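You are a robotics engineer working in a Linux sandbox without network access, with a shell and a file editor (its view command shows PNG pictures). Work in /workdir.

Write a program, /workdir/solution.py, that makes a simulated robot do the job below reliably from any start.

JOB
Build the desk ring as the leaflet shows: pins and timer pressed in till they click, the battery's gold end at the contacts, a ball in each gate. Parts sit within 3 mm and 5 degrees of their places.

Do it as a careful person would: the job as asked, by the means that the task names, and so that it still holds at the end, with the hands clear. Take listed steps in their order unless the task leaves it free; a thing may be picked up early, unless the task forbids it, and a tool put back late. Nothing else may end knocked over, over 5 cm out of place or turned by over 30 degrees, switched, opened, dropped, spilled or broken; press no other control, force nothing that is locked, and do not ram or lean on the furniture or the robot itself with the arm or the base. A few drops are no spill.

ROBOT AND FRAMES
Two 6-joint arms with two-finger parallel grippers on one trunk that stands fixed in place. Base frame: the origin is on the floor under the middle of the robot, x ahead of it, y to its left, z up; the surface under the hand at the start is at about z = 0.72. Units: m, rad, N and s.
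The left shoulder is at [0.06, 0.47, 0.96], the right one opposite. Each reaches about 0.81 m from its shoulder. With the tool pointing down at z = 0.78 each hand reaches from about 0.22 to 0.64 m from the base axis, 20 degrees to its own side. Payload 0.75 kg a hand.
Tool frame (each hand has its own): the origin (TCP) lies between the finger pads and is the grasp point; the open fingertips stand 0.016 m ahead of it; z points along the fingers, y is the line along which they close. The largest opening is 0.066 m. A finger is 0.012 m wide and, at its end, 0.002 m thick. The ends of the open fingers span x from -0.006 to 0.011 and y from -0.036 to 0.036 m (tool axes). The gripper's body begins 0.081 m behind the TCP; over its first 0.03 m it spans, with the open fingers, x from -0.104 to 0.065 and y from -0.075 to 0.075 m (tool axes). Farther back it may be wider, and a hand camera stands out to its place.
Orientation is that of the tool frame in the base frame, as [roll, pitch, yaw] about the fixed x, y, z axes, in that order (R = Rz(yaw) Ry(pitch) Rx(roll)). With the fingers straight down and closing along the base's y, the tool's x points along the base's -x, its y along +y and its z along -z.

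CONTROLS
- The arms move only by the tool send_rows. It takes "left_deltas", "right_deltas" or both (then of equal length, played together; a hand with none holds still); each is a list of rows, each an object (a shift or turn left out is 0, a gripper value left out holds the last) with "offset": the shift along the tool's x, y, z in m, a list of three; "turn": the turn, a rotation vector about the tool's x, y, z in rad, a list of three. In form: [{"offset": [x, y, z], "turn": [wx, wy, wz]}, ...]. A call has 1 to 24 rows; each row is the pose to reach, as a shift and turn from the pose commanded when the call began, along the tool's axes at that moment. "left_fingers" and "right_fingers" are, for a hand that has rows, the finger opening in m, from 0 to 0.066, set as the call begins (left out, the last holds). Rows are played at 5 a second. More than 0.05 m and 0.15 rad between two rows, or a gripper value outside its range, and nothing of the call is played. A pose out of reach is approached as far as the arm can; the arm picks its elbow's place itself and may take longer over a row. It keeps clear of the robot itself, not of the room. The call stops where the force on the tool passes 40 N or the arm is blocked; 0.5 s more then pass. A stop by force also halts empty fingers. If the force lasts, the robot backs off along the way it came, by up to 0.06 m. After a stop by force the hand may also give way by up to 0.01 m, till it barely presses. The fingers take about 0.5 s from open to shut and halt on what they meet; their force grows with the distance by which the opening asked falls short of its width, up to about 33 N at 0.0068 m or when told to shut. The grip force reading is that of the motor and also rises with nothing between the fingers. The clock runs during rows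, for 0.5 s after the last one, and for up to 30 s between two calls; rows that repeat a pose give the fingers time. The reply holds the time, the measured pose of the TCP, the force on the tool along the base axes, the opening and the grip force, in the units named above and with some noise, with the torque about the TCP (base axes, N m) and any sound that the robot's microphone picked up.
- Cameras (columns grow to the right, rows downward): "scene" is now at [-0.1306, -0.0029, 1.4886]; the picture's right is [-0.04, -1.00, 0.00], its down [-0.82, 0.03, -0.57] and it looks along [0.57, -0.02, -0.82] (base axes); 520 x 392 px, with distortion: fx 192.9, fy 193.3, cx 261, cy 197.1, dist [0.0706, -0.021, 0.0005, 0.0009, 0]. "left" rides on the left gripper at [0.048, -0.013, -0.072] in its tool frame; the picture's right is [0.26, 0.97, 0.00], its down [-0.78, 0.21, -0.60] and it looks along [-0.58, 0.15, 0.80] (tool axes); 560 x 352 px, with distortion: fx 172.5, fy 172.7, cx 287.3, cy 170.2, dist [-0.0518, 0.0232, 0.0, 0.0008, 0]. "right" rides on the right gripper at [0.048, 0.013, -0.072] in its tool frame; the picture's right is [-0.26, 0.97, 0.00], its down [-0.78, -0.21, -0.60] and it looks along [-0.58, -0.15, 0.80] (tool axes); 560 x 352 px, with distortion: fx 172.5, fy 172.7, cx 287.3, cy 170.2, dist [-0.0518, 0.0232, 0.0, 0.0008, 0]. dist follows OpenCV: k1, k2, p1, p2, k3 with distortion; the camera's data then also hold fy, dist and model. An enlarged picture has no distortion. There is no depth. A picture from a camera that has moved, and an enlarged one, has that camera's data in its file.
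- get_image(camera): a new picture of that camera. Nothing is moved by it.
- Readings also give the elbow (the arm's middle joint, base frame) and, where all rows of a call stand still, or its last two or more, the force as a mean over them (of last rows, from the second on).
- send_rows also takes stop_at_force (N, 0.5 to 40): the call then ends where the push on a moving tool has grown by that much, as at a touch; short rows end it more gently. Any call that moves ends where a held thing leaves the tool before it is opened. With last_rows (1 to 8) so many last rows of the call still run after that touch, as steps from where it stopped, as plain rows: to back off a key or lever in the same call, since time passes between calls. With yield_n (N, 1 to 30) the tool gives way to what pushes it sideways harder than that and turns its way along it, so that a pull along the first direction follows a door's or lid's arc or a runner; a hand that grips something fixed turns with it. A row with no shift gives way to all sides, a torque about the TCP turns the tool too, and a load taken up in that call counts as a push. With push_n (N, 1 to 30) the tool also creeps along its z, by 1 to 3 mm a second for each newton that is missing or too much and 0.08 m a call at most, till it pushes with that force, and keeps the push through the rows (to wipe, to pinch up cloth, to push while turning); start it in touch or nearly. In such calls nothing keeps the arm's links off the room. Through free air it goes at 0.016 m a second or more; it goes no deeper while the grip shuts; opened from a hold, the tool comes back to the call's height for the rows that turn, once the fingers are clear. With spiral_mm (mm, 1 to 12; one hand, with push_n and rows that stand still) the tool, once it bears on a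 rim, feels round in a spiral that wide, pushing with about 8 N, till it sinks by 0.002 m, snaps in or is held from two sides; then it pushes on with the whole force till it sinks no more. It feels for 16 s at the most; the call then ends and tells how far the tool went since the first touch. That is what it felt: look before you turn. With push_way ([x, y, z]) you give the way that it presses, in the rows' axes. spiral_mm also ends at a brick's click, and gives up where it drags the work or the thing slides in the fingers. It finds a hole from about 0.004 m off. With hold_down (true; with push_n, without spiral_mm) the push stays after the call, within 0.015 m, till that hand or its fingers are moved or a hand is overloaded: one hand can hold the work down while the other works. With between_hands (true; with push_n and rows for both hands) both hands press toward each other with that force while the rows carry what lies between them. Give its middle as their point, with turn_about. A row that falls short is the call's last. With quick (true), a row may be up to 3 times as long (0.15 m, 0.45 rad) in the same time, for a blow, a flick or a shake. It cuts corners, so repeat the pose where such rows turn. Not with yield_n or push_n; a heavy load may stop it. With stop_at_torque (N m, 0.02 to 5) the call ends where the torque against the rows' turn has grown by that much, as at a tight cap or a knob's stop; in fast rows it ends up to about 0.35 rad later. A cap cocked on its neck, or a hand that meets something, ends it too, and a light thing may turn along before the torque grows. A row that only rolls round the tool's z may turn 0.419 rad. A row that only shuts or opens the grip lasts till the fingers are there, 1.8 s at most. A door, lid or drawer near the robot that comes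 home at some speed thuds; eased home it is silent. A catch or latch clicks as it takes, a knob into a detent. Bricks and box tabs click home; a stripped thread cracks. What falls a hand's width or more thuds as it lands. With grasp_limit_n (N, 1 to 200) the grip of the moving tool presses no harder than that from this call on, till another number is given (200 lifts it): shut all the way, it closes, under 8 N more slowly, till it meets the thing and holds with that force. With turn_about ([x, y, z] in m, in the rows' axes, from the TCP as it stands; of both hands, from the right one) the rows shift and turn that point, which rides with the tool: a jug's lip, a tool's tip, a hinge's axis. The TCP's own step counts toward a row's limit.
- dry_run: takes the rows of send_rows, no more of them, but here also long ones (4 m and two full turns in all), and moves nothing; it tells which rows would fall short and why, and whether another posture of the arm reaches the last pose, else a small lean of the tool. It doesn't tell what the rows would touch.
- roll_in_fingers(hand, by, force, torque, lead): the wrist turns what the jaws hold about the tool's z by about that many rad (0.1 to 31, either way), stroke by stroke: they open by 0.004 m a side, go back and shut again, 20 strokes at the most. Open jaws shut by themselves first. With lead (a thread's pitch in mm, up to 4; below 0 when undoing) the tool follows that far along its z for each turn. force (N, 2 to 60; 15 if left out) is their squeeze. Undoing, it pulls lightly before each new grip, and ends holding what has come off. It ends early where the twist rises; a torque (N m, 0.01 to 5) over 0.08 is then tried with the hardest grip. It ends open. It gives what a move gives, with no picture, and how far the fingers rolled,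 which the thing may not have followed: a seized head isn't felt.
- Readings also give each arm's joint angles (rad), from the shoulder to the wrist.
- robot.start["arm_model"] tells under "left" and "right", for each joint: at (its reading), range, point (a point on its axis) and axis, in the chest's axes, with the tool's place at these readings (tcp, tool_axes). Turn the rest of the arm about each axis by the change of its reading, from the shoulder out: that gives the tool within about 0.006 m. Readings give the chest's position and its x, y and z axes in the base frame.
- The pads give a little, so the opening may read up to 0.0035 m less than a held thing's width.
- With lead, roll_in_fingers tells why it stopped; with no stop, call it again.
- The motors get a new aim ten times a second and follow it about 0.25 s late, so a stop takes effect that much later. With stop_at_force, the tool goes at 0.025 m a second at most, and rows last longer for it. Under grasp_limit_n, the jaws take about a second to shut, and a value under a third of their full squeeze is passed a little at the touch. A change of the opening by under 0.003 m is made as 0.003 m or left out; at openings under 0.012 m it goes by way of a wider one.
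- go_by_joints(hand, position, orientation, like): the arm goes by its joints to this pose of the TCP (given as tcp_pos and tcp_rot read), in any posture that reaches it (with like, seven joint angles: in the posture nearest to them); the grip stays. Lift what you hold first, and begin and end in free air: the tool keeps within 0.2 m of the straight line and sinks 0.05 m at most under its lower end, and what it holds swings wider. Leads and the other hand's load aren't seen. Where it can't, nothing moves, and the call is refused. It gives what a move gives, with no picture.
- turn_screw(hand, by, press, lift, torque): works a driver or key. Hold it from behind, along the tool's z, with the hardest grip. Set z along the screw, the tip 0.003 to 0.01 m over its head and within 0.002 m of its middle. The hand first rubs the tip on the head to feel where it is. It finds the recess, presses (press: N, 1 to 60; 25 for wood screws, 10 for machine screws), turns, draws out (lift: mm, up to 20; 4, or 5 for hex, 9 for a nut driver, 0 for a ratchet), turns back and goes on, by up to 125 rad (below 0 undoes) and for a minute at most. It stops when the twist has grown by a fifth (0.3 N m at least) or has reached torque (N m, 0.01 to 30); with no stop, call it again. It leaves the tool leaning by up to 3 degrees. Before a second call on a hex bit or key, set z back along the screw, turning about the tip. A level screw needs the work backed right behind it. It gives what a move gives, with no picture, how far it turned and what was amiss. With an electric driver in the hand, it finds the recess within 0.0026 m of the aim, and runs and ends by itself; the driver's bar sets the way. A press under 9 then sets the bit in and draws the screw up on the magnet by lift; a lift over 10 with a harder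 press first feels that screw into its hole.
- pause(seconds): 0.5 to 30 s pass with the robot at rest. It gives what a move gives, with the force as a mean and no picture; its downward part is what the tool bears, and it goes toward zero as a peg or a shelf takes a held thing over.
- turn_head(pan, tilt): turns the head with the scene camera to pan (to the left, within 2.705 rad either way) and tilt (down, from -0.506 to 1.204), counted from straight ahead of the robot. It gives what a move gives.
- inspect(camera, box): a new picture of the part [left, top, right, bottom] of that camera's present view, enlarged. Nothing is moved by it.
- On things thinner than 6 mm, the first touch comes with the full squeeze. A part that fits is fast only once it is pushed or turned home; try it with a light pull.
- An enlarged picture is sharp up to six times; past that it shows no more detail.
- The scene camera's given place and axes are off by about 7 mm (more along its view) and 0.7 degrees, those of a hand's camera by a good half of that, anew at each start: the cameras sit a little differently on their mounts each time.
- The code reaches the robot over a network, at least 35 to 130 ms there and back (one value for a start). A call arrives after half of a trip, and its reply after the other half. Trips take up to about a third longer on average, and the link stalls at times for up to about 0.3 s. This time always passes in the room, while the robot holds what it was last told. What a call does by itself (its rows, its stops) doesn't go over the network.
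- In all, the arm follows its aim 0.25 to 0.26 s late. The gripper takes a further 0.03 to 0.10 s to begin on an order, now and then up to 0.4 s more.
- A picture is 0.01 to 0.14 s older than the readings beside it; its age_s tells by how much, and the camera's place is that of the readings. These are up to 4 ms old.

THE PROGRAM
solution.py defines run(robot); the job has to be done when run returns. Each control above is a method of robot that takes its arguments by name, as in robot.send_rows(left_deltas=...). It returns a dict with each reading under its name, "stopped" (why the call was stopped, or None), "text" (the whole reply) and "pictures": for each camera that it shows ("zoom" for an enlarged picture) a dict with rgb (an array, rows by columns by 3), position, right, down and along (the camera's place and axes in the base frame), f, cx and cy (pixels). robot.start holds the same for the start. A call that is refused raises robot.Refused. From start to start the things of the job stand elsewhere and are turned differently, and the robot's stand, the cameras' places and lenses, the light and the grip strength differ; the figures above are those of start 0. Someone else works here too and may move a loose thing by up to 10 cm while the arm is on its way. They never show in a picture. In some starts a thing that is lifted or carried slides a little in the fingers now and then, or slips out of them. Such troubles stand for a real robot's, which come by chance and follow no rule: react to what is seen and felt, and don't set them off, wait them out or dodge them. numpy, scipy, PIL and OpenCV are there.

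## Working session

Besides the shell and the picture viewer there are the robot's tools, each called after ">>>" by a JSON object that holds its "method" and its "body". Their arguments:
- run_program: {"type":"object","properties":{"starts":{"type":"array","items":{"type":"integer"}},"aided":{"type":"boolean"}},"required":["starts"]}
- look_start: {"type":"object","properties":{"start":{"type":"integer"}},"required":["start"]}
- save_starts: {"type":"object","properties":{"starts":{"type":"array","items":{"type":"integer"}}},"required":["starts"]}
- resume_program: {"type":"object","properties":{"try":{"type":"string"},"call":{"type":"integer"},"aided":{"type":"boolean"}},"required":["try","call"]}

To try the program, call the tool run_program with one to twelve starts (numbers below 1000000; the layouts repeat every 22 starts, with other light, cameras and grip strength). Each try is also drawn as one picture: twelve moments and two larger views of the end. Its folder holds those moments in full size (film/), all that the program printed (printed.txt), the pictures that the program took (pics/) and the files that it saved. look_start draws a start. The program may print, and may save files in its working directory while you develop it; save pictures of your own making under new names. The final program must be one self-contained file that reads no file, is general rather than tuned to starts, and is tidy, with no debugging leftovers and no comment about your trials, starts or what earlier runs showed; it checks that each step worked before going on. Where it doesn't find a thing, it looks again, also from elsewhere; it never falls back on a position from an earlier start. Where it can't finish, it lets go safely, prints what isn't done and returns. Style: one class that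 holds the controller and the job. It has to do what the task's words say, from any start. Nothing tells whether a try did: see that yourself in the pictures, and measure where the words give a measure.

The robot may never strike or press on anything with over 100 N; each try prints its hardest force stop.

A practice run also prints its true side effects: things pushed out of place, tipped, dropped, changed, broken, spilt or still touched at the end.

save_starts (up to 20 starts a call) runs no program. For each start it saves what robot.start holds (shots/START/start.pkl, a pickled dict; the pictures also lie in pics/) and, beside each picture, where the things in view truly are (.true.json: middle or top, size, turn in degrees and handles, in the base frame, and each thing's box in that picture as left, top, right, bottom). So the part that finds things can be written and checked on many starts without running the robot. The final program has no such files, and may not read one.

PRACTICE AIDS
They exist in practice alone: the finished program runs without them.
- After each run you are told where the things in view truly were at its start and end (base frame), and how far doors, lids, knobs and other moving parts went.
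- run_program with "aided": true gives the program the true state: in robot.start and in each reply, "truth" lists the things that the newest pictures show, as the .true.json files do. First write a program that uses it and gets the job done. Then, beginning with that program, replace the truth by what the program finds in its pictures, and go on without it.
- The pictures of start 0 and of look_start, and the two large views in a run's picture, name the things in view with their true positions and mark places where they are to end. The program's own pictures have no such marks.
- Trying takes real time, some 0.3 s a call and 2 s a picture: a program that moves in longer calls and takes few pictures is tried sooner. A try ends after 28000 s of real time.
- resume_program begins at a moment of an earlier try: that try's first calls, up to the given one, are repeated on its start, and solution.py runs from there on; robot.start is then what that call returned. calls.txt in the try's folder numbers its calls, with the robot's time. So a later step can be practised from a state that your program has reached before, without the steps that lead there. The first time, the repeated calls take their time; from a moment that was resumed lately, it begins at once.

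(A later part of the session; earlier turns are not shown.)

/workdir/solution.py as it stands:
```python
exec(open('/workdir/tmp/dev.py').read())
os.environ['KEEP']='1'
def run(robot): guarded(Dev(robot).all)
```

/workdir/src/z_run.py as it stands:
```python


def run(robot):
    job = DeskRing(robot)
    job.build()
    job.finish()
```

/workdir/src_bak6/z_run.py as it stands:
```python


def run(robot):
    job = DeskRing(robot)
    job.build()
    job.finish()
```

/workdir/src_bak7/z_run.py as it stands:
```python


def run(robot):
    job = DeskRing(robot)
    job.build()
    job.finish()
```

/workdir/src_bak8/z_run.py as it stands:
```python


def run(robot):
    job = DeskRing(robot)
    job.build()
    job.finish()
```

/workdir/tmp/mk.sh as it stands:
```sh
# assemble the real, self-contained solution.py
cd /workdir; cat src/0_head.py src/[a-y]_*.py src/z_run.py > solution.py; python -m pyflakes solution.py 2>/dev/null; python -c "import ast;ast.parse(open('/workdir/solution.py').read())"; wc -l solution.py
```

View /workdir/tmp/m.png

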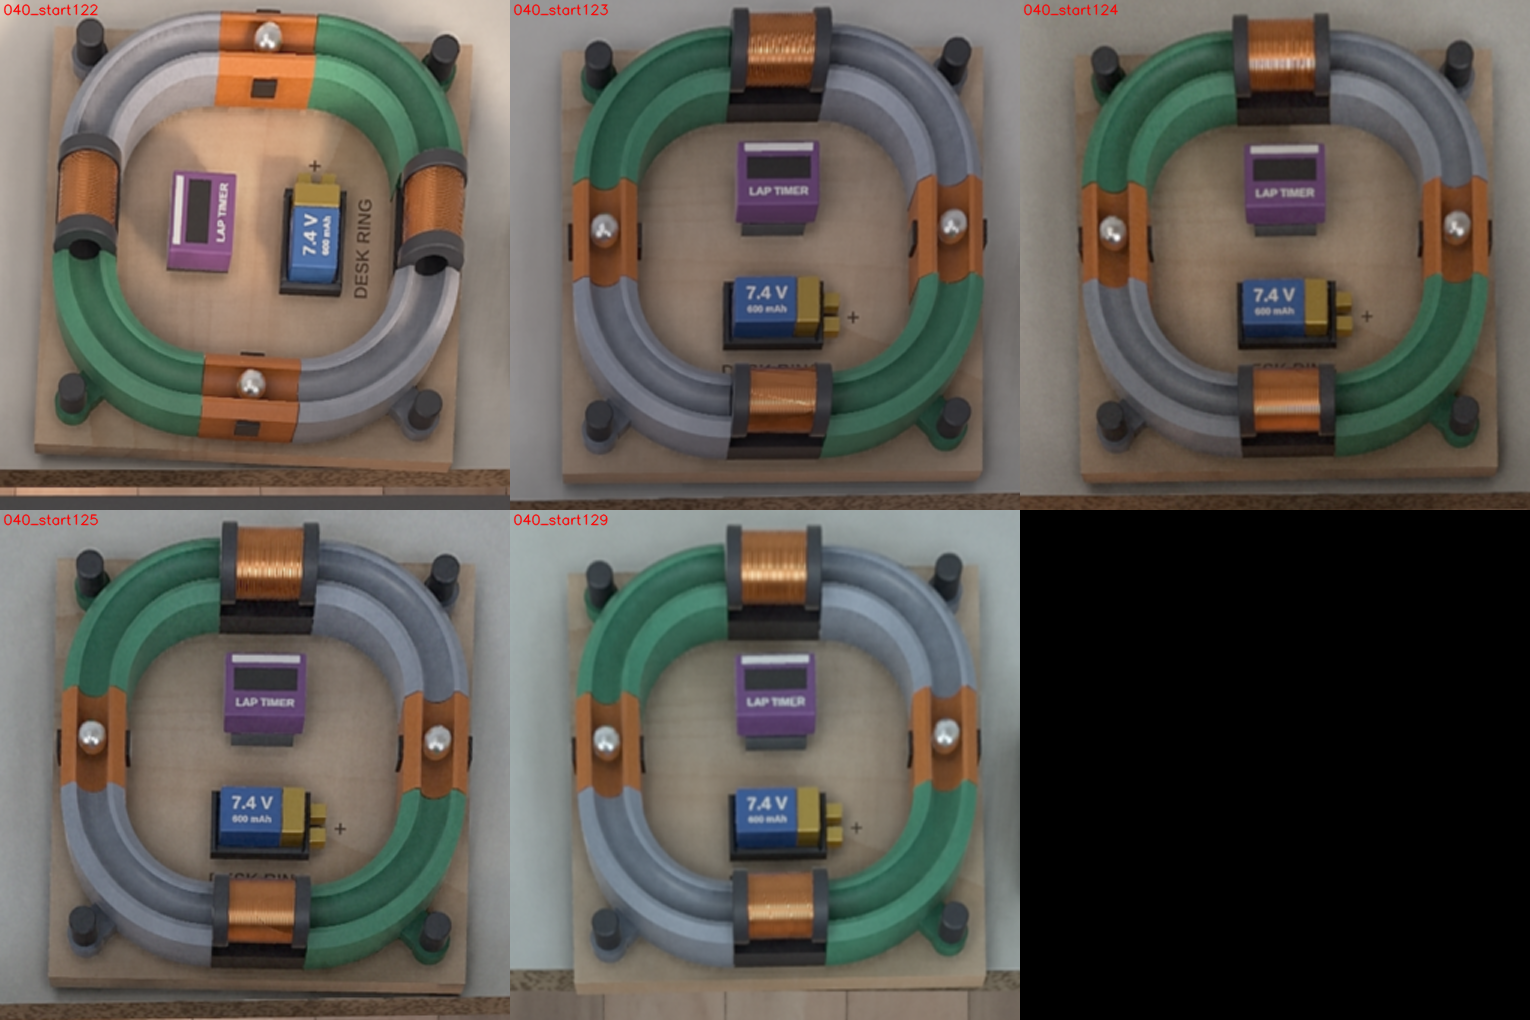

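>>> {"method": "run_program", "body": {"starts": [1000,5003,70010,123456,900001], "aided": true}}

```text
start 1000: the program ran to its end; ended at 892 s after 497 calls; force stops 0; side effects: none; picture: runs/041_start1000/film.png
truly, at the start (base frame, m): ring board middle [0.552, -0.009, 0.732], turned -88.0 degrees; coil block middle [0.647, -0.192, 0.743], turned -124.0 degrees; gate block middle [0.567, -0.2, 0.735], turned -87.0 degrees; coil block middle [0.572, -0.302, 0.743], turned -25.0 degrees; gate block middle [0.743, -0.272, 0.735], turned 179.0 degrees; grey ring curve middle [0.407, 0.223, 0.734], turned -72.0 degrees; green ring curve middle [0.552, 0.218, 0.734], turned -115.0 degrees; grey ring curve middle [0.692, 0.308, 0.734], turned 73.0 degrees; green ring curve middle [0.557, 0.396, 0.734], turned 71.0 degrees; runner ball middle [0.419, -0.178, 0.748], turned 5.0 degrees; runner ball middle [0.435, -0.268, 0.748], turned -19.0 degrees; battery pack middle [0.431, 0.418, 0.729], turned -89.0 degrees; ring pin middle [0.484, -0.187, 0.74], turned -95.0 degrees; ring pin middle [0.48, -0.234, 0.74], turned -95.0 degrees; ring pin middle [0.475, -0.282, 0.74], turned -95.0 degrees; ring pin middle [0.482, -0.45, 0.728], turned -17.0 degrees
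truly, at the end (base frame, m): ring board middle [0.455, -0.015, 0.732], turned -91.0 degrees; coil block middle [0.358, -0.013, 0.757], turned -91.0 degrees; gate block middle [0.458, 0.082, 0.749], turned 0.0 degrees; coil block middle [0.552, -0.017, 0.757], turned 88.0 degrees; gate block middle [0.453, -0.112, 0.749], turned 178.0 degrees; grey ring curve middle [0.534, -0.097, 0.748], turned -137.0 degrees; green ring curve middle [0.372, -0.093, 0.748], turned 134.0 degrees; grey ring curve middle [0.377, 0.067, 0.748], turned 43.0 degrees; green ring curve middle [0.538, 0.064, 0.748], turned -47.0 degrees; runner ball middle [0.458, 0.082, 0.76], turned 131.0 degrees; runner ball middle [0.453, -0.112, 0.76], turned 130.0 degrees; battery pack middle [0.421, -0.014, 0.743], turned -91.0 degrees; ring pin middle [0.553, -0.118, 0.742], turned 89.0 degrees; ring pin middle [0.357, 0.088, 0.742], turned -177.0 degrees; ring pin middle [0.558, 0.083, 0.742], turned 53.0 degrees; lap timer middle [0.487, -0.016, 0.749], turned -91.0 degrees
The desk ring is built.
calls 497 cpu 148 MB 597 undone []

start 5003: the program ran to its end; ended at 964 s after 542 calls; force stops 0; side effects: none; picture: runs/041_start5003/film.png
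truly, at the start (base frame, m): ring board middle [0.559, 0.0, 0.732], turned -93.0 degrees; coil block middle [0.761, -0.286, 0.743], turned -7.0 degrees; gate block middle [0.655, -0.339, 0.735], turned 121.0 degrees; coil block middle [0.569, -0.408, 0.743], turned 96.0 degrees; gate block middle [0.628, -0.218, 0.735], turned -174.0 degrees; grey ring curve middle [0.401, 0.218, 0.734], turned -155.0 degrees; green ring curve middle [0.546, 0.25, 0.734], turned -95.0 degrees; grey ring curve middle [0.662, 0.226, 0.734], turned 89.0 degrees; green ring curve middle [0.671, 0.376, 0.734], turned 178.0 degrees; runner ball middle [0.369, -0.185, 0.728], turned -162.0 degrees; runner ball middle [0.357, -0.266, 0.728], turned 156.0 degrees; battery pack middle [0.387, 0.022, 0.729], turned 162.0 degrees; ring pin middle [0.521, -0.202, 0.728], turned -77.0 degrees; ring pin middle [0.47, -0.233, 0.74], turned -90.0 degrees; ring pin middle [0.537, -0.287, 0.728], turned -18.0 degrees; ring pin middle [0.47, -0.329, 0.74], turned -90.0 degrees
truly, at the end (base frame, m): ring board middle [0.456, 0.004, 0.732], turned -90.0 degrees; coil block middle [0.359, 0.004, 0.757], turned 90.0 degrees; gate block middle [0.455, 0.101, 0.748], turned -179.0 degrees; coil block middle [0.553, 0.004, 0.757], turned 91.0 degrees; gate block middle [0.457, -0.093, 0.748], turned -180.0 degrees; grey ring curve middle [0.537, -0.077, 0.748], turned -135.0 degrees; green ring curve middle [0.536, 0.085, 0.748], turned -44.0 degrees; grey ring curve middle [0.375, 0.084, 0.748], turned 45.0 degrees; green ring curve middle [0.376, -0.077, 0.748], turned 136.0 degrees; runner ball middle [0.455, 0.101, 0.76], turned 107.0 degrees; runner ball middle [0.457, -0.093, 0.76], turned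 -61.0 degrees; battery pack middle [0.421, 0.004, 0.743], turned -90.0 degrees; ring pin middle [0.556, 0.105, 0.742], turned 46.0 degrees; ring pin middle [0.557, -0.096, 0.742], turned 16.0 degrees; ring pin middle [0.355, 0.104, 0.742], turned -167.0 degrees; ring pin middle [0.356, -0.097, 0.742], turned -51.0 degrees
55 Looking again: a battery is not where it was.
233 Looking again: the left arm was stopped in row 7 (left hand): the held thing left the tool; the commanded pose is now the measured one.
234 Looking again: the green curve has slipped out.
The desk ring is built.
calls 542 cpu 176 MB 564 undone []

start 70010: the program ran to its end; ended at 756 s after 436 calls; force stops 0; side effects: none; picture: runs/041_start70010/film.png
truly, at the start (base frame, m): ring board middle [0.516, -0.063, 0.732], turned -87.0 degrees; coil block middle [0.578, -0.299, 0.743], turned -79.0 degrees; gate block middle [0.507, -0.254, 0.735], turned -82.0 degrees; coil block middle [0.673, -0.385, 0.743], turned -11.0 degrees; gate block middle [0.649, -0.465, 0.735], turned -155.0 degrees; grey ring curve middle [0.383, 0.152, 0.734], turned -86.0 degrees; green ring curve middle [0.51, 0.179, 0.734], turned -90.0 degrees; grey ring curve middle [0.646, 0.243, 0.734], turned -118.0 degrees; green ring curve middle [0.467, 0.343, 0.734], turned 135.0 degrees; runner ball middle [0.303, -0.269, 0.728], turned -86.0 degrees; runner ball middle [0.326, -0.347, 0.728], turned 2.0 degrees; battery pack middle [0.343, 0.421, 0.729], turned 16.0 degrees; ring pin middle [0.42, -0.235, 0.74], turned -90.0 degrees; ring pin middle [0.42, -0.283, 0.74], turned -90.0 degrees; ring pin middle [0.42, -0.331, 0.74], turned -90.0 degrees; ring pin middle [0.476, -0.372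, 0.728], turned -2.0 degrees
truly, at the end (base frame, m): ring board middle [0.413, -0.067, 0.732], turned -90.0 degrees; coil block middle [0.51, -0.067, 0.757], turned -89.0 degrees; gate block middle [0.413, -0.165, 0.748], turned 180.0 degrees; coil block middle [0.315, -0.067, 0.757], turned -90.0 degrees; gate block middle [0.413, 0.029, 0.749], turned 180.0 degrees; grey ring curve middle [0.493, -0.148, 0.748], turned -135.0 degrees; green ring curve middle [0.332, -0.148, 0.748], turned 135.0 degrees; grey ring curve middle [0.332, 0.013, 0.748], turned 45.0 degrees; green ring curve middle [0.493, 0.013, 0.748], turned -45.0 degrees; runner ball middle [0.413, -0.165, 0.76], turned -86.0 degrees; battery pack middle [0.378, -0.067, 0.743], turned -91.0 degrees; ring pin middle [0.312, 0.033, 0.742], turned -170.0 degrees; ring pin middle [0.312, -0.168, 0.742], turned 64.0 degrees; ring pin middle [0.513, -0.168, 0.742], turned -99.0 degrees; lap timer middle [0.445, -0.068, 0.748], turned -90.0 degrees; pin holder middle [0.393, -0.326, 0.73], turned -89.0 degrees
The desk ring is built.
calls 436 cpu 124 MB 505 undone []

start 123456: the program ran to its end; ended at 966 s after 525 calls; force stops 0; side effects: none; picture: runs/041_start123456/film.png
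truly, at the start (base frame, m): ring board middle [0.456, 0.013, 0.732], turned -88.0 degrees; coil block middle [0.702, -0.246, 0.743], turned -8.0 degrees; gate block middle [0.457, -0.183, 0.735], turned -53.0 degrees; coil block middle [0.456, -0.445, 0.743], turned 123.0 degrees; gate block middle [0.495, -0.303, 0.735], turned -124.0 degrees; grey ring curve middle [0.326, 0.247, 0.734], turned -88.0 degrees; green ring curve middle [0.431, 0.241, 0.734], turned -99.0 degrees; grey ring curve middle [0.547, 0.24, 0.734], turned -92.0 degrees; green ring curve middle [0.521, 0.409, 0.734], turned -72.0 degrees; runner ball middle [0.287, -0.126, 0.728], turned 97.0 degrees; battery pack middle [0.313, 0.396, 0.729], turned 78.0 degrees; ring pin middle [0.337, -0.14, 0.728], turned 133.0 degrees; ring pin middle [0.37, -0.233, 0.74], turned -90.0 degrees; ring pin middle [0.37, -0.281, 0.74], turned -90.0 degrees; ring pin middle [0.419, -0.259, 0.728], turned 161.0 degrees; lap timer middle [0.276, -0.351, 0.736], turned -136.0 degrees
truly, at the end (base frame, m): ring board middle [0.372, 0.016, 0.732], turned -89.0 degrees; coil block middle [0.275, 0.015, 0.757], turned 91.0 degrees; gate block middle [0.373, -0.081, 0.748], turned 0.0 degrees; coil block middle [0.469, 0.018, 0.757], turned 91.0 degrees; gate block middle [0.371, 0.113, 0.748], turned -179.0 degrees; grey ring curve middle [0.29, 0.096, 0.748], turned 46.0 degrees; green ring curve middle [0.452, 0.098, 0.748], turned -45.0 degrees; grey ring curve middle [0.454, -0.064, 0.748], turned -135.0 degrees; green ring curve middle [0.292, -0.065, 0.748], turned 136.0 degrees; runner ball middle [0.371, 0.113, 0.76], turned -88.0 degrees; battery pack middle [0.338, 0.016, 0.743], turned -90.0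 degrees; ring pin middle [0.471, 0.118, 0.742], turned 7.0 degrees; ring pin middle [0.474, -0.083, 0.742], turned 63.0 degrees; ring pin middle [0.27, 0.116, 0.742], turned 134.0 degrees; ring pin middle [0.273, -0.086, 0.742], turned 20.0 degrees; lap timer middle [0.404, 0.016, 0.749], turned -89.0 degrees
The desk ring is built.
calls 525 cpu 155 MB 597 undone []

start 900001: the program ran to its end; ended at 982 s after 539 calls; force stops 0; side effects: none; picture: runs/041_start900001/film.png
truly, at the start (base frame, m): ring board middle [0.476, 0.052, 0.732], turned -90.0 degrees; coil block middle [0.645, -0.242, 0.743], turned 131.0 degrees; gate block middle [0.564, -0.14, 0.735], turned -85.0 degrees; coil block middle [0.693, -0.337, 0.743], turned 144.0 degrees; gate block middle [0.543, -0.285, 0.735], turned 66.0 degrees; grey ring curve middle [0.368, 0.282, 0.734], turned -76.0 degrees; green ring curve middle [0.481, 0.284, 0.734], turned -94.0 degrees; grey ring curve middle [0.585, 0.288, 0.734], turned 87.0 degrees; green ring curve middle [0.598, 0.472, 0.734], turned 128.0 degrees; runner ball middle [0.356, -0.201, 0.748], turned 150.0 degrees; runner ball middle [0.321, -0.22, 0.728], turned -52.0 degrees; battery pack middle [0.368, 0.454, 0.729], turned -107.0 degrees; ring pin middle [0.47, -0.148, 0.728], turned -99.0 degrees; ring pin middle [0.41, -0.171, 0.74], turned -95.0 degrees; ring pin middle [0.465, -0.287, 0.728], turned 45.0 degrees; ring pin middle [0.533, -0.366, 0.728], turned -20.0 degrees
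truly, at the end (base frame, m): ring board middle [0.406, 0.057, 0.732], turned -89.0 degrees; coil block middle [0.503, 0.059, 0.757], turned -89.0 degrees; gate block middle [0.408, -0.04, 0.748], turned 1.0 degrees; coil block middle [0.309, 0.055, 0.757], turned -89.0 degrees; gate block middle [0.404, 0.154, 0.749], turned -179.0 degrees; grey ring curve middle [0.488, -0.022, 0.748], turned -134.0 degrees; green ring curve middle [0.485, 0.139, 0.748], turned -44.0 degrees; grey ring curve middle [0.324, 0.136, 0.748], turned 46.0 degrees; green ring curve middle [0.327, -0.025, 0.748], turned 136.0 degrees; runner ball middle [0.404, 0.155, 0.76], turned -150.0 degrees; battery pack middle [0.372, 0.056, 0.743], turned -88.0 degrees; ring pin middle [0.307, -0.045, 0.742], turned 156.0 degrees; ring pin middle [0.508, -0.041, 0.742], turned 30.0 degrees; ring pin middle [0.505, 0.16, 0.742], turned 14.0 degrees; ring pin middle [0.304, 0.156, 0.742], turned 35.0 degrees; lap timer middle [0.438, 0.057, 0.749], turned -89.0 degrees
205 Looking again: a grey curve is not where it was.
The desk ring is built.
calls 539 cpu 179 MB 605 undone []
```

```bash
cd /workdir && bash tmp/mk.sh && wc -l solution.py && python -m pyflakes solution.py; head -60 solution.py; grep -n "^class \|^def " solution.py | head -80
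```

```text
1952 solution.py
1952 solution.py
"""Build the desk ring: blocks, curves, pins, timer, battery and balls, in the leaflet's order.

The head's camera finds the board, the tray and the parts. Each hand then measures its own errors on the board,
and looks from close by before it takes a part, while it holds it, and after it has put it down.
"""
import itertools
from contextlib import suppress
from types import SimpleNamespace as Record

import cv2
import numpy as np
from scipy.optimize import least_squares
from scipy.spatial import ConvexHull
from scipy.spatial.transform import Rotation

MM = 1e-3
DEG = np.pi / 180
UP = np.array([0.0, 0.0, 1.0])


# ---------------------------------------------------------------- frames

def turn(vector):
    return cv2.Rodrigues(np.asarray(vector, float))[0]


def turn_of(rotation):
    return Rotation.from_matrix(rotation[:3, :3]).as_rotvec()


def frame(rotation, place=(0, 0, 0)):
    pose = np.zeros(np.broadcast_shapes(np.shape(rotation)[:-2], np.shape(place)[:-1]) + (4, 4))
    pose[..., :3, :3], pose[..., :3, 3], pose[..., 3, 3] = rotation, place, 1
    return pose


def shift(*place):
    return frame(np.eye(3), place[0] if len(place) == 1 else place)


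def about(axis, angle):
    """The pose (or poses) turned about the x, y or z axis."""
    pose = frame(np.eye(3), np.zeros(np.shape(angle) + (3,)))
    i, j = {'x': (1, 2), 'y': (2, 0), 'z': (0, 1)}[axis]
    pose[..., i, i] = pose[..., j, j] = np.cos(angle)
    pose[..., j, i], pose[..., i, j] = np.sin(angle), -np.sin(angle)
    return pose


def inverse(pose):
    back = np.swapaxes(pose[..., :3, :3], -1, -2)
    return frame(back, -(back @ pose[..., :3, 3:])[..., 0])


def apply(pose, points):
    return np.asarray(points) @ pose[:3, :3].T + pose[:3, 3]


def unit(v):
    return v / np.maximum(np.linalg.norm(v, axis=-1, keepdims=True), 1e-12)
23:def turn(vector):
27:def turn_of(rotation):
31:def frame(rotation, place=(0, 0, 0)):
37:def shift(*place):
41:def about(axis, angle):
50:def inverse(pose):
55:def apply(pose, points):
59:def unit(v):
63:def difference(pose, origin):
68:def displaced(pose, step):
72:def heading(pose):
76:def levelled(pose, height):
80:def turn_between(a, b):
87:def triangulate(points):
104:def loft(rings, colour, caps=True):
117:def rectangle(x0, x1, y0, y1, z):
121:def box(x0, x1, y0, y1, z0, z1, colour):
125:def circle(radius, z, x=0, y=0, count=24):
131:def lathe(profile, colour, count=24):
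135:def decal(ring, colour):
139:def moved(solid, pose):
143:def make_shape(solids, spacing=1.5):
172:def cast(triangles, rays):
187:def skin_of(shape, spacing):
210:def finger_pair(opening, margin=0.0, root=-90):
222:def resting_poses(shape, centre):
236:def grips_of(skin, pinches, reach, signs):
255:def make_kind(name, colour, solids, seats=(), pinches=(), turns=AS_IT_IS, centre=None, rests=None, reach=3.5,
274:def track_section():
279:def tenons(colour):
285:def coil_block():
298:def gate_block():
307:def ring_curve(colour, seats):
320:def ring_pin():
330:def lap_timer():
340:def battery_pack():
352:def runner_ball():
364:def ring_board():
381:def parts_tray():
387:def leaflet():
394:def make_kit():
403:def told_pose(picture):
408:def make_view(picture, pose, hiding=()):
418:def pixels_of(view, points):
431:def rays_of(view, pixels):
437:def on_plane(view, pixels, height):
442:def in_picture(view, points, margin=3):
448:def unhidden(view, points):
460:def thinned(items, most):
464:def outline(view, shape, pose, most=450):
478:def project_edges(view, shape, pose, chosen):
485:def match_edges(view, at, across, width):
504:def fit(views, shape, pose, spread, widths=(6, 4, 2.5, 1.5, 1, 1), prior=None, axes=np.eye(3)):
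541:def edges_met(found):
545:def edge_maps(view):
558:def surface(view, shape, pose):
570:def pixel_index(view, points):
575:def sample(view, maps, layers, points):
579:def colour_match(view, shape, pose, steps=np.zeros((1, 3))):
584:def search(view, shape, poses, steps):
597:def lattice(*ranges, step):
602:def turned(pose, point, vector):
608:def refind(views, shape, guess, reach, twist, lean=0.025, axes=np.eye(3)):
624:def refind_tipped(views, kind, guess, reach):
637:def refind_held(views, kind, guesses, grip):
654:def label_up(view, pose):
666:def behind(views, things):
682:def disc(radius):
686:def blurred(image, size):
693:def colour_maps(tone, shown):
717:def overhead(views, low, high):
743:def near_edge(view, board):
752:def on_table(view, edge):
757:def cover(view, triangles, margin=2):
765:def likely_pixels(view, kind, free, count):
776:def settled(view, kind, pose, heights):
783:def guess_at(view, kind, pixel, rests, floor, reach, rise=0.0005, lean=0.003):
800:def merit(view, kind, found):
804:def still_there(view, kind, pose, least):
810:def find_fixture(view, kind, free, **freedom):
python3.13: No module named pyflakes
```

>>> {"method": "run_program", "body": {"starts": [20,21,136,140,146]}}

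```text
start 20: the program ran to its end; ended at 870 s after 481 calls; force stops 0; side effects: none; picture: runs/042_start20/film.png
truly, at the start (base frame, m): ring board middle [0.545, -0.05, 0.732], turned -90.0 degrees; coil block middle [0.698, -0.451, 0.743], turned -126.0 degrees; gate block middle [0.547, -0.236, 0.735], turned -76.0 degrees; coil block middle [0.639, -0.265, 0.743], turned 168.0 degrees; gate block middle [0.682, -0.356, 0.735], turned 2.0 degrees; grey ring curve middle [0.41, 0.165, 0.734], turned 64.0 degrees; green ring curve middle [0.548, 0.218, 0.734], turned -83.0 degrees; grey ring curve middle [0.671, 0.194, 0.734], turned 86.0 degrees; green ring curve middle [0.659, 0.378, 0.734], turned 107.0 degrees; runner ball middle [0.354, -0.259, 0.728], turned 18.0 degrees; runner ball middle [0.397, -0.332, 0.748], turned 86.0 degrees; battery pack middle [0.447, 0.291, 0.729], turned 48.0 degrees; ring pin middle [0.459, -0.229, 0.74], turned -90.0 degrees; ring pin middle [0.459, -0.277, 0.74], turned -90.0 degrees; ring pin middle [0.459, -0.325, 0.74], turned -90.0 degrees; ring pin middle [0.604, -0.393, 0.728], turned 38.0 degrees
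truly, at the end (base frame, m): ring board middle [0.456, -0.059, 0.732], turned -91.0 degrees; coil block middle [0.553, -0.061, 0.757], turned -91.0 degrees; gate block middle [0.458, 0.038, 0.749], turned 178.0 degrees; coil block middle [0.359, -0.056, 0.757], turned -91.0 degrees; gate block middle [0.454, -0.156, 0.748], turned -2.0 degrees; grey ring curve middle [0.535, -0.141, 0.748], turned -137.0 degrees; green ring curve middle [0.538, 0.019, 0.748], turned -46.0 degrees; grey ring curve middle [0.377, 0.024, 0.748], turned 44.0 degrees; green ring curve middle [0.373, -0.137, 0.748], turned 134.0 degrees; runner ball middle [0.454, -0.156, 0.76], turned -93.0 degrees; battery pack middle [0.421, -0.058, 0.743], turned -92.0 degrees; ring pin middle [0.554, -0.162, 0.742], turned 174.0 degrees; ring pin middle [0.353, -0.157, 0.742], turned -134.0 degrees; ring pin middle [0.358, 0.044, 0.742], turned -98.0 degrees; lap timer middle [0.488, -0.06, 0.749], turned -91.0 degrees; pin holder middle [0.433, -0.319, 0.73], turned -90.0 degrees
The desk ring is built.

start 21: the program ran to its end; ended at 1311 s after 699 calls; force stops 0; side effects: none; picture: runs/042_start21/film.png
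truly, at the start (base frame, m): ring board middle [0.533, 0.006, 0.732], turned -86.0 degrees; coil block middle [0.766, -0.344, 0.743], turned -47.0 degrees; gate block middle [0.577, -0.199, 0.735], turned 57.0 degrees; coil block middle [0.664, -0.225, 0.743], turned -86.0 degrees; gate block middle [0.576, -0.342, 0.735], turned 69.0 degrees; grey ring curve middle [0.417, 0.249, 0.734], turned -88.0 degrees; green ring curve middle [0.514, 0.235, 0.734], turned -90.0 degrees; grey ring curve middle [0.667, 0.361, 0.734], turned 112.0 degrees; green ring curve middle [0.524, 0.418, 0.734], turned -93.0 degrees; runner ball middle [0.42, -0.209, 0.747], turned -90.0 degrees; runner ball middle [0.37, -0.249, 0.728], turned 5.0 degrees; battery pack middle [0.419, 0.401, 0.729], turned -99.0 degrees; ring pin middle [0.505, -0.176, 0.728], turned 86.0 degrees; ring pin middle [0.511, -0.231, 0.728], turned 77.0 degrees; ring pin middle [0.47, -0.281, 0.74], turned -90.0 degrees; ring pin middle [0.387, -0.208, 0.728], turned -88.0 degrees
truly, at the end (base frame, m): ring board middle [0.457, 0.01, 0.732], turned -89.0 degrees; coil block middle [0.554, 0.011, 0.757], turned 91.0 degrees; gate block middle [0.459, -0.087, 0.749], turned 1.0 degrees; coil block middle [0.36, 0.009, 0.757], turned -89.0 degrees; gate block middle [0.455, 0.107, 0.749], turned 1.0 degrees; grey ring curve middle [0.539, -0.07, 0.748], turned -134.0 degrees; green ring curve middle [0.537, 0.091, 0.748], turned -44.0 degrees; grey ring curve middle [0.375, 0.089, 0.748], turned 46.0 degrees; green ring curve middle [0.378, -0.072, 0.748], turned 136.0 degrees; runner ball middle [0.455, 0.107, 0.76], turned -129.0 degrees; runner ball middle [0.459, -0.087, 0.76], turned -70.0 degrees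; battery pack middle [0.422, 0.01, 0.743], turned -89.0 degrees; ring pin middle [0.355, 0.109, 0.742], turned -132.0 degrees; ring pin middle [0.559, -0.089, 0.742], turned 26.0 degrees; ring pin middle [0.556, 0.112, 0.742], turned 55.0 degrees; lap timer middle [0.489, 0.01, 0.748], turned -89.0 degrees
Looking again: a ball is not where it was.
Looking again: a ball is not where it was.
Looking again: the fingers did not close on what they were to take.
Looking again: the fingers did not close on what they were to take.
Looking again: the fingers did not close on what they were to take.
Looking again: a ball is not where it was.
Looking again: a ball is not where it was.
The desk ring is built.

start 136: the program ran to its end; ended at 1002 s after 544 calls; force stops 0; side effects: none; picture: runs/042_start136/film.png
truly, at the start (base frame, m): ring board middle [0.45, 0.113, 0.732], turned -89.0 degrees; coil block middle [0.633, -0.172, 0.743], turned -102.0 degrees; gate block middle [0.502, -0.121, 0.735], turned -121.0 degrees; coil block middle [0.509, -0.299, 0.743], turned 2.0 degrees; gate block middle [0.459, -0.217, 0.735], turned -94.0 degrees; grey ring curve middle [0.334, 0.324, 0.734], turned -80.0 degrees; green ring curve middle [0.475, 0.351, 0.734], turned -104.0 degrees; grey ring curve middle [0.658, 0.414, 0.734], turned -69.0 degrees; green ring curve middle [0.465, 0.538, 0.734], turned 87.0 degrees; runner ball middle [0.274, -0.015, 0.728], turned 40.0 degrees; runner ball middle [0.259, -0.123, 0.728], turned -8.0 degrees; battery pack middle [0.29, 0.463, 0.729], turned -13.0 degrees; ring pin middle [0.425, -0.067, 0.728], turned 14.0 degrees; ring pin middle [0.37, -0.133, 0.74], turned -90.0 degrees; ring pin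 middle [0.37, -0.181, 0.74], turned -90.0 degrees; ring pin middle [0.522, -0.216, 0.728], turned 53.0 degrees
truly, at the end (base frame, m): ring board middle [0.37, 0.111, 0.732], turned -90.0 degrees; coil block middle [0.467, 0.112, 0.757], turned -89.0 degrees; gate block middle [0.369, 0.208, 0.748], turned -179.0 degrees; coil block middle [0.273, 0.111, 0.757], turned -89.0 degrees; gate block middle [0.371, 0.015, 0.749], turned 0.0 degrees; grey ring curve middle [0.451, 0.031, 0.748], turned -134.0 degrees; green ring curve middle [0.45, 0.192, 0.748], turned -44.0 degrees; grey ring curve middle [0.289, 0.191, 0.748], turned 45.0 degrees; green ring curve middle [0.29, 0.031, 0.748], turned 136.0 degrees; runner ball middle [0.371, 0.015, 0.76], turned 46.0 degrees; runner ball middle [0.369, 0.208, 0.76], turned 70.0 degrees; battery pack middle [0.335, 0.111, 0.743], turned -89.0 degrees; ring pin middle [0.469, 0.213, 0.742], turned 3.0 degrees; ring pin middle [0.268, 0.211, 0.742], turned 170.0 degrees; lap timer middle [0.402, 0.112, 0.749], turned -90.0 degrees
Looking again: something is in the way of the left hand.
The desk ring is built.

start 140: the program ran to its end; ended at 961 s after 520 calls; force stops 0; side effects: none; picture: runs/042_start140/film.png
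truly, at the start (base frame, m): ring board middle [0.408, -0.084, 0.732], turned 0.0 degrees; coil block middle [0.567, -0.299, 0.743], turned -83.0 degrees; gate block middle [0.488, -0.282, 0.735], turned -67.0 degrees; coil block middle [0.666, -0.421, 0.743], turned 103.0 degrees; gate block middle [0.561, -0.475, 0.735], turned -74.0 degrees; grey ring curve middle [0.323, 0.129, 0.734], turned -91.0 degrees; green ring curve middle [0.443, 0.128, 0.734], turned -96.0 degrees; grey ring curve middle [0.554, 0.125, 0.734], turned 85.0 degrees; green ring curve middle [0.435, 0.308, 0.734], turned -140.0 degrees; runner ball middle [0.311, -0.264, 0.748], turned 142.0 degrees; runner ball middle [0.35, -0.365, 0.748], turned 8.0 degrees; battery pack middle [0.304, 0.292, 0.729], turned 168.0 degrees; ring pin middle [0.424, -0.254, 0.728], turned -104.0 degrees; ring pin middle [0.408, -0.339, 0.728], turned -89.0 degrees; ring pin middle [0.543, -0.37, 0.728], turned -171.0 degrees; ring pin middle [0.463, -0.372, 0.728], turned 139.0 degrees
truly, at the end (base frame, m): ring board middle [0.372, -0.085, 0.732], turned 0.0 degrees; coil block middle [0.372, 0.012, 0.757], turned 180.0 degrees; gate block middle [0.275, -0.085, 0.749], turned 90.0 degrees; coil block middle [0.372, -0.182, 0.757], turned 0.0 degrees; gate block middle [0.469, -0.085, 0.748], turned -90.0 degrees; grey ring curve middle [0.453, -0.004, 0.748], turned -46.0 degrees; green ring curve middle [0.453, -0.165, 0.748], turned -135.0 degrees; grey ring curve middle [0.291, -0.165, 0.748], turned 135.0 degrees; green ring curve middle [0.291, -0.004, 0.748], turned 45.0 degrees; runner ball middle [0.469, -0.085, 0.76], turned 180.0 degrees; battery pack middle [0.371, -0.119, 0.743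], turned 0.0 degrees; ring pin middle [0.271, 0.016, 0.742], turned 80.0 degrees; ring pin middle [0.271, -0.185, 0.742], turned 147.0 degrees; ring pin middle [0.472, 0.016, 0.742], turned 88.0 degrees; ring pin middle [0.472, -0.185, 0.742], turned -56.0 degrees; lap timer middle [0.372, -0.053, 0.748], turned 0.0 degrees
The desk ring is built.

start 146: the program ran to its end; ended at 960 s after 528 calls; force stops 0; side effects: none; picture: runs/042_start146/film.png
truly, at the start (base frame, m): ring board middle [0.456, 0.013, 0.732], turned -88.0 degrees; coil block middle [0.702, -0.246, 0.743], turned -8.0 degrees; gate block middle [0.457, -0.183, 0.735], turned -53.0 degrees; coil block middle [0.456, -0.445, 0.743], turned 123.0 degrees; gate block middle [0.495, -0.303, 0.735], turned -124.0 degrees; grey ring curve middle [0.326, 0.247, 0.734], turned -88.0 degrees; green ring curve middle [0.431, 0.241, 0.734], turned -99.0 degrees; grey ring curve middle [0.547, 0.24, 0.734], turned -92.0 degrees; green ring curve middle [0.521, 0.409, 0.734], turned -72.0 degrees; runner ball middle [0.287, -0.126, 0.728], turned 97.0 degrees; runner ball middle [0.283, -0.211, 0.728], turned 95.0 degrees; battery pack middle [0.313, 0.396, 0.729], turned 78.0 degrees; ring pin middle [0.337, -0.14, 0.728], turned 133.0 degrees; ring pin middle [0.37, -0.233, 0.74], turned -90.0 degrees; ring pin middle [0.37, -0.281, 0.74], turned -90.0 degrees; ring pin middle [0.419, -0.259, 0.728], turned 161.0 degrees
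truly, at the end (base frame, m): ring board middle [0.374, 0.019, 0.732], turned -90.0 degrees; coil block middle [0.276, 0.018, 0.757], turned 91.0 degrees; gate block middle [0.374, -0.078, 0.749], turned 0.0 degrees; coil block middle [0.471, 0.02, 0.757], turned 91.0 degrees; gate block middle [0.373, 0.116, 0.749], turned -180.0 degrees; grey ring curve middle [0.293, 0.099, 0.748], turned 46.0 degrees; green ring curve middle [0.454, 0.1, 0.748], turned -45.0 degrees; grey ring curve middle [0.455, -0.061, 0.748], turned -135.0 degrees; green ring curve middle [0.293, -0.062, 0.748], turned 136.0 degrees; runner ball middle [0.374, -0.078, 0.76], turned -113.0 degrees; runner ball middle [0.373, 0.116, 0.76], turned -160.0 degrees; battery pack middle [0.34, 0.018, 0.743], turned -89.0 degrees; ring pin middle [0.473, 0.12, 0.742], turned 87.0 degrees; ring pin middle [0.475, -0.081, 0.742], turned 37.0 degrees; ring pin middle [0.272, 0.119, 0.743], turned -49.0 degrees; lap timer middle [0.406, 0.019, 0.749], turned -90.0 degrees
The desk ring is built.
```

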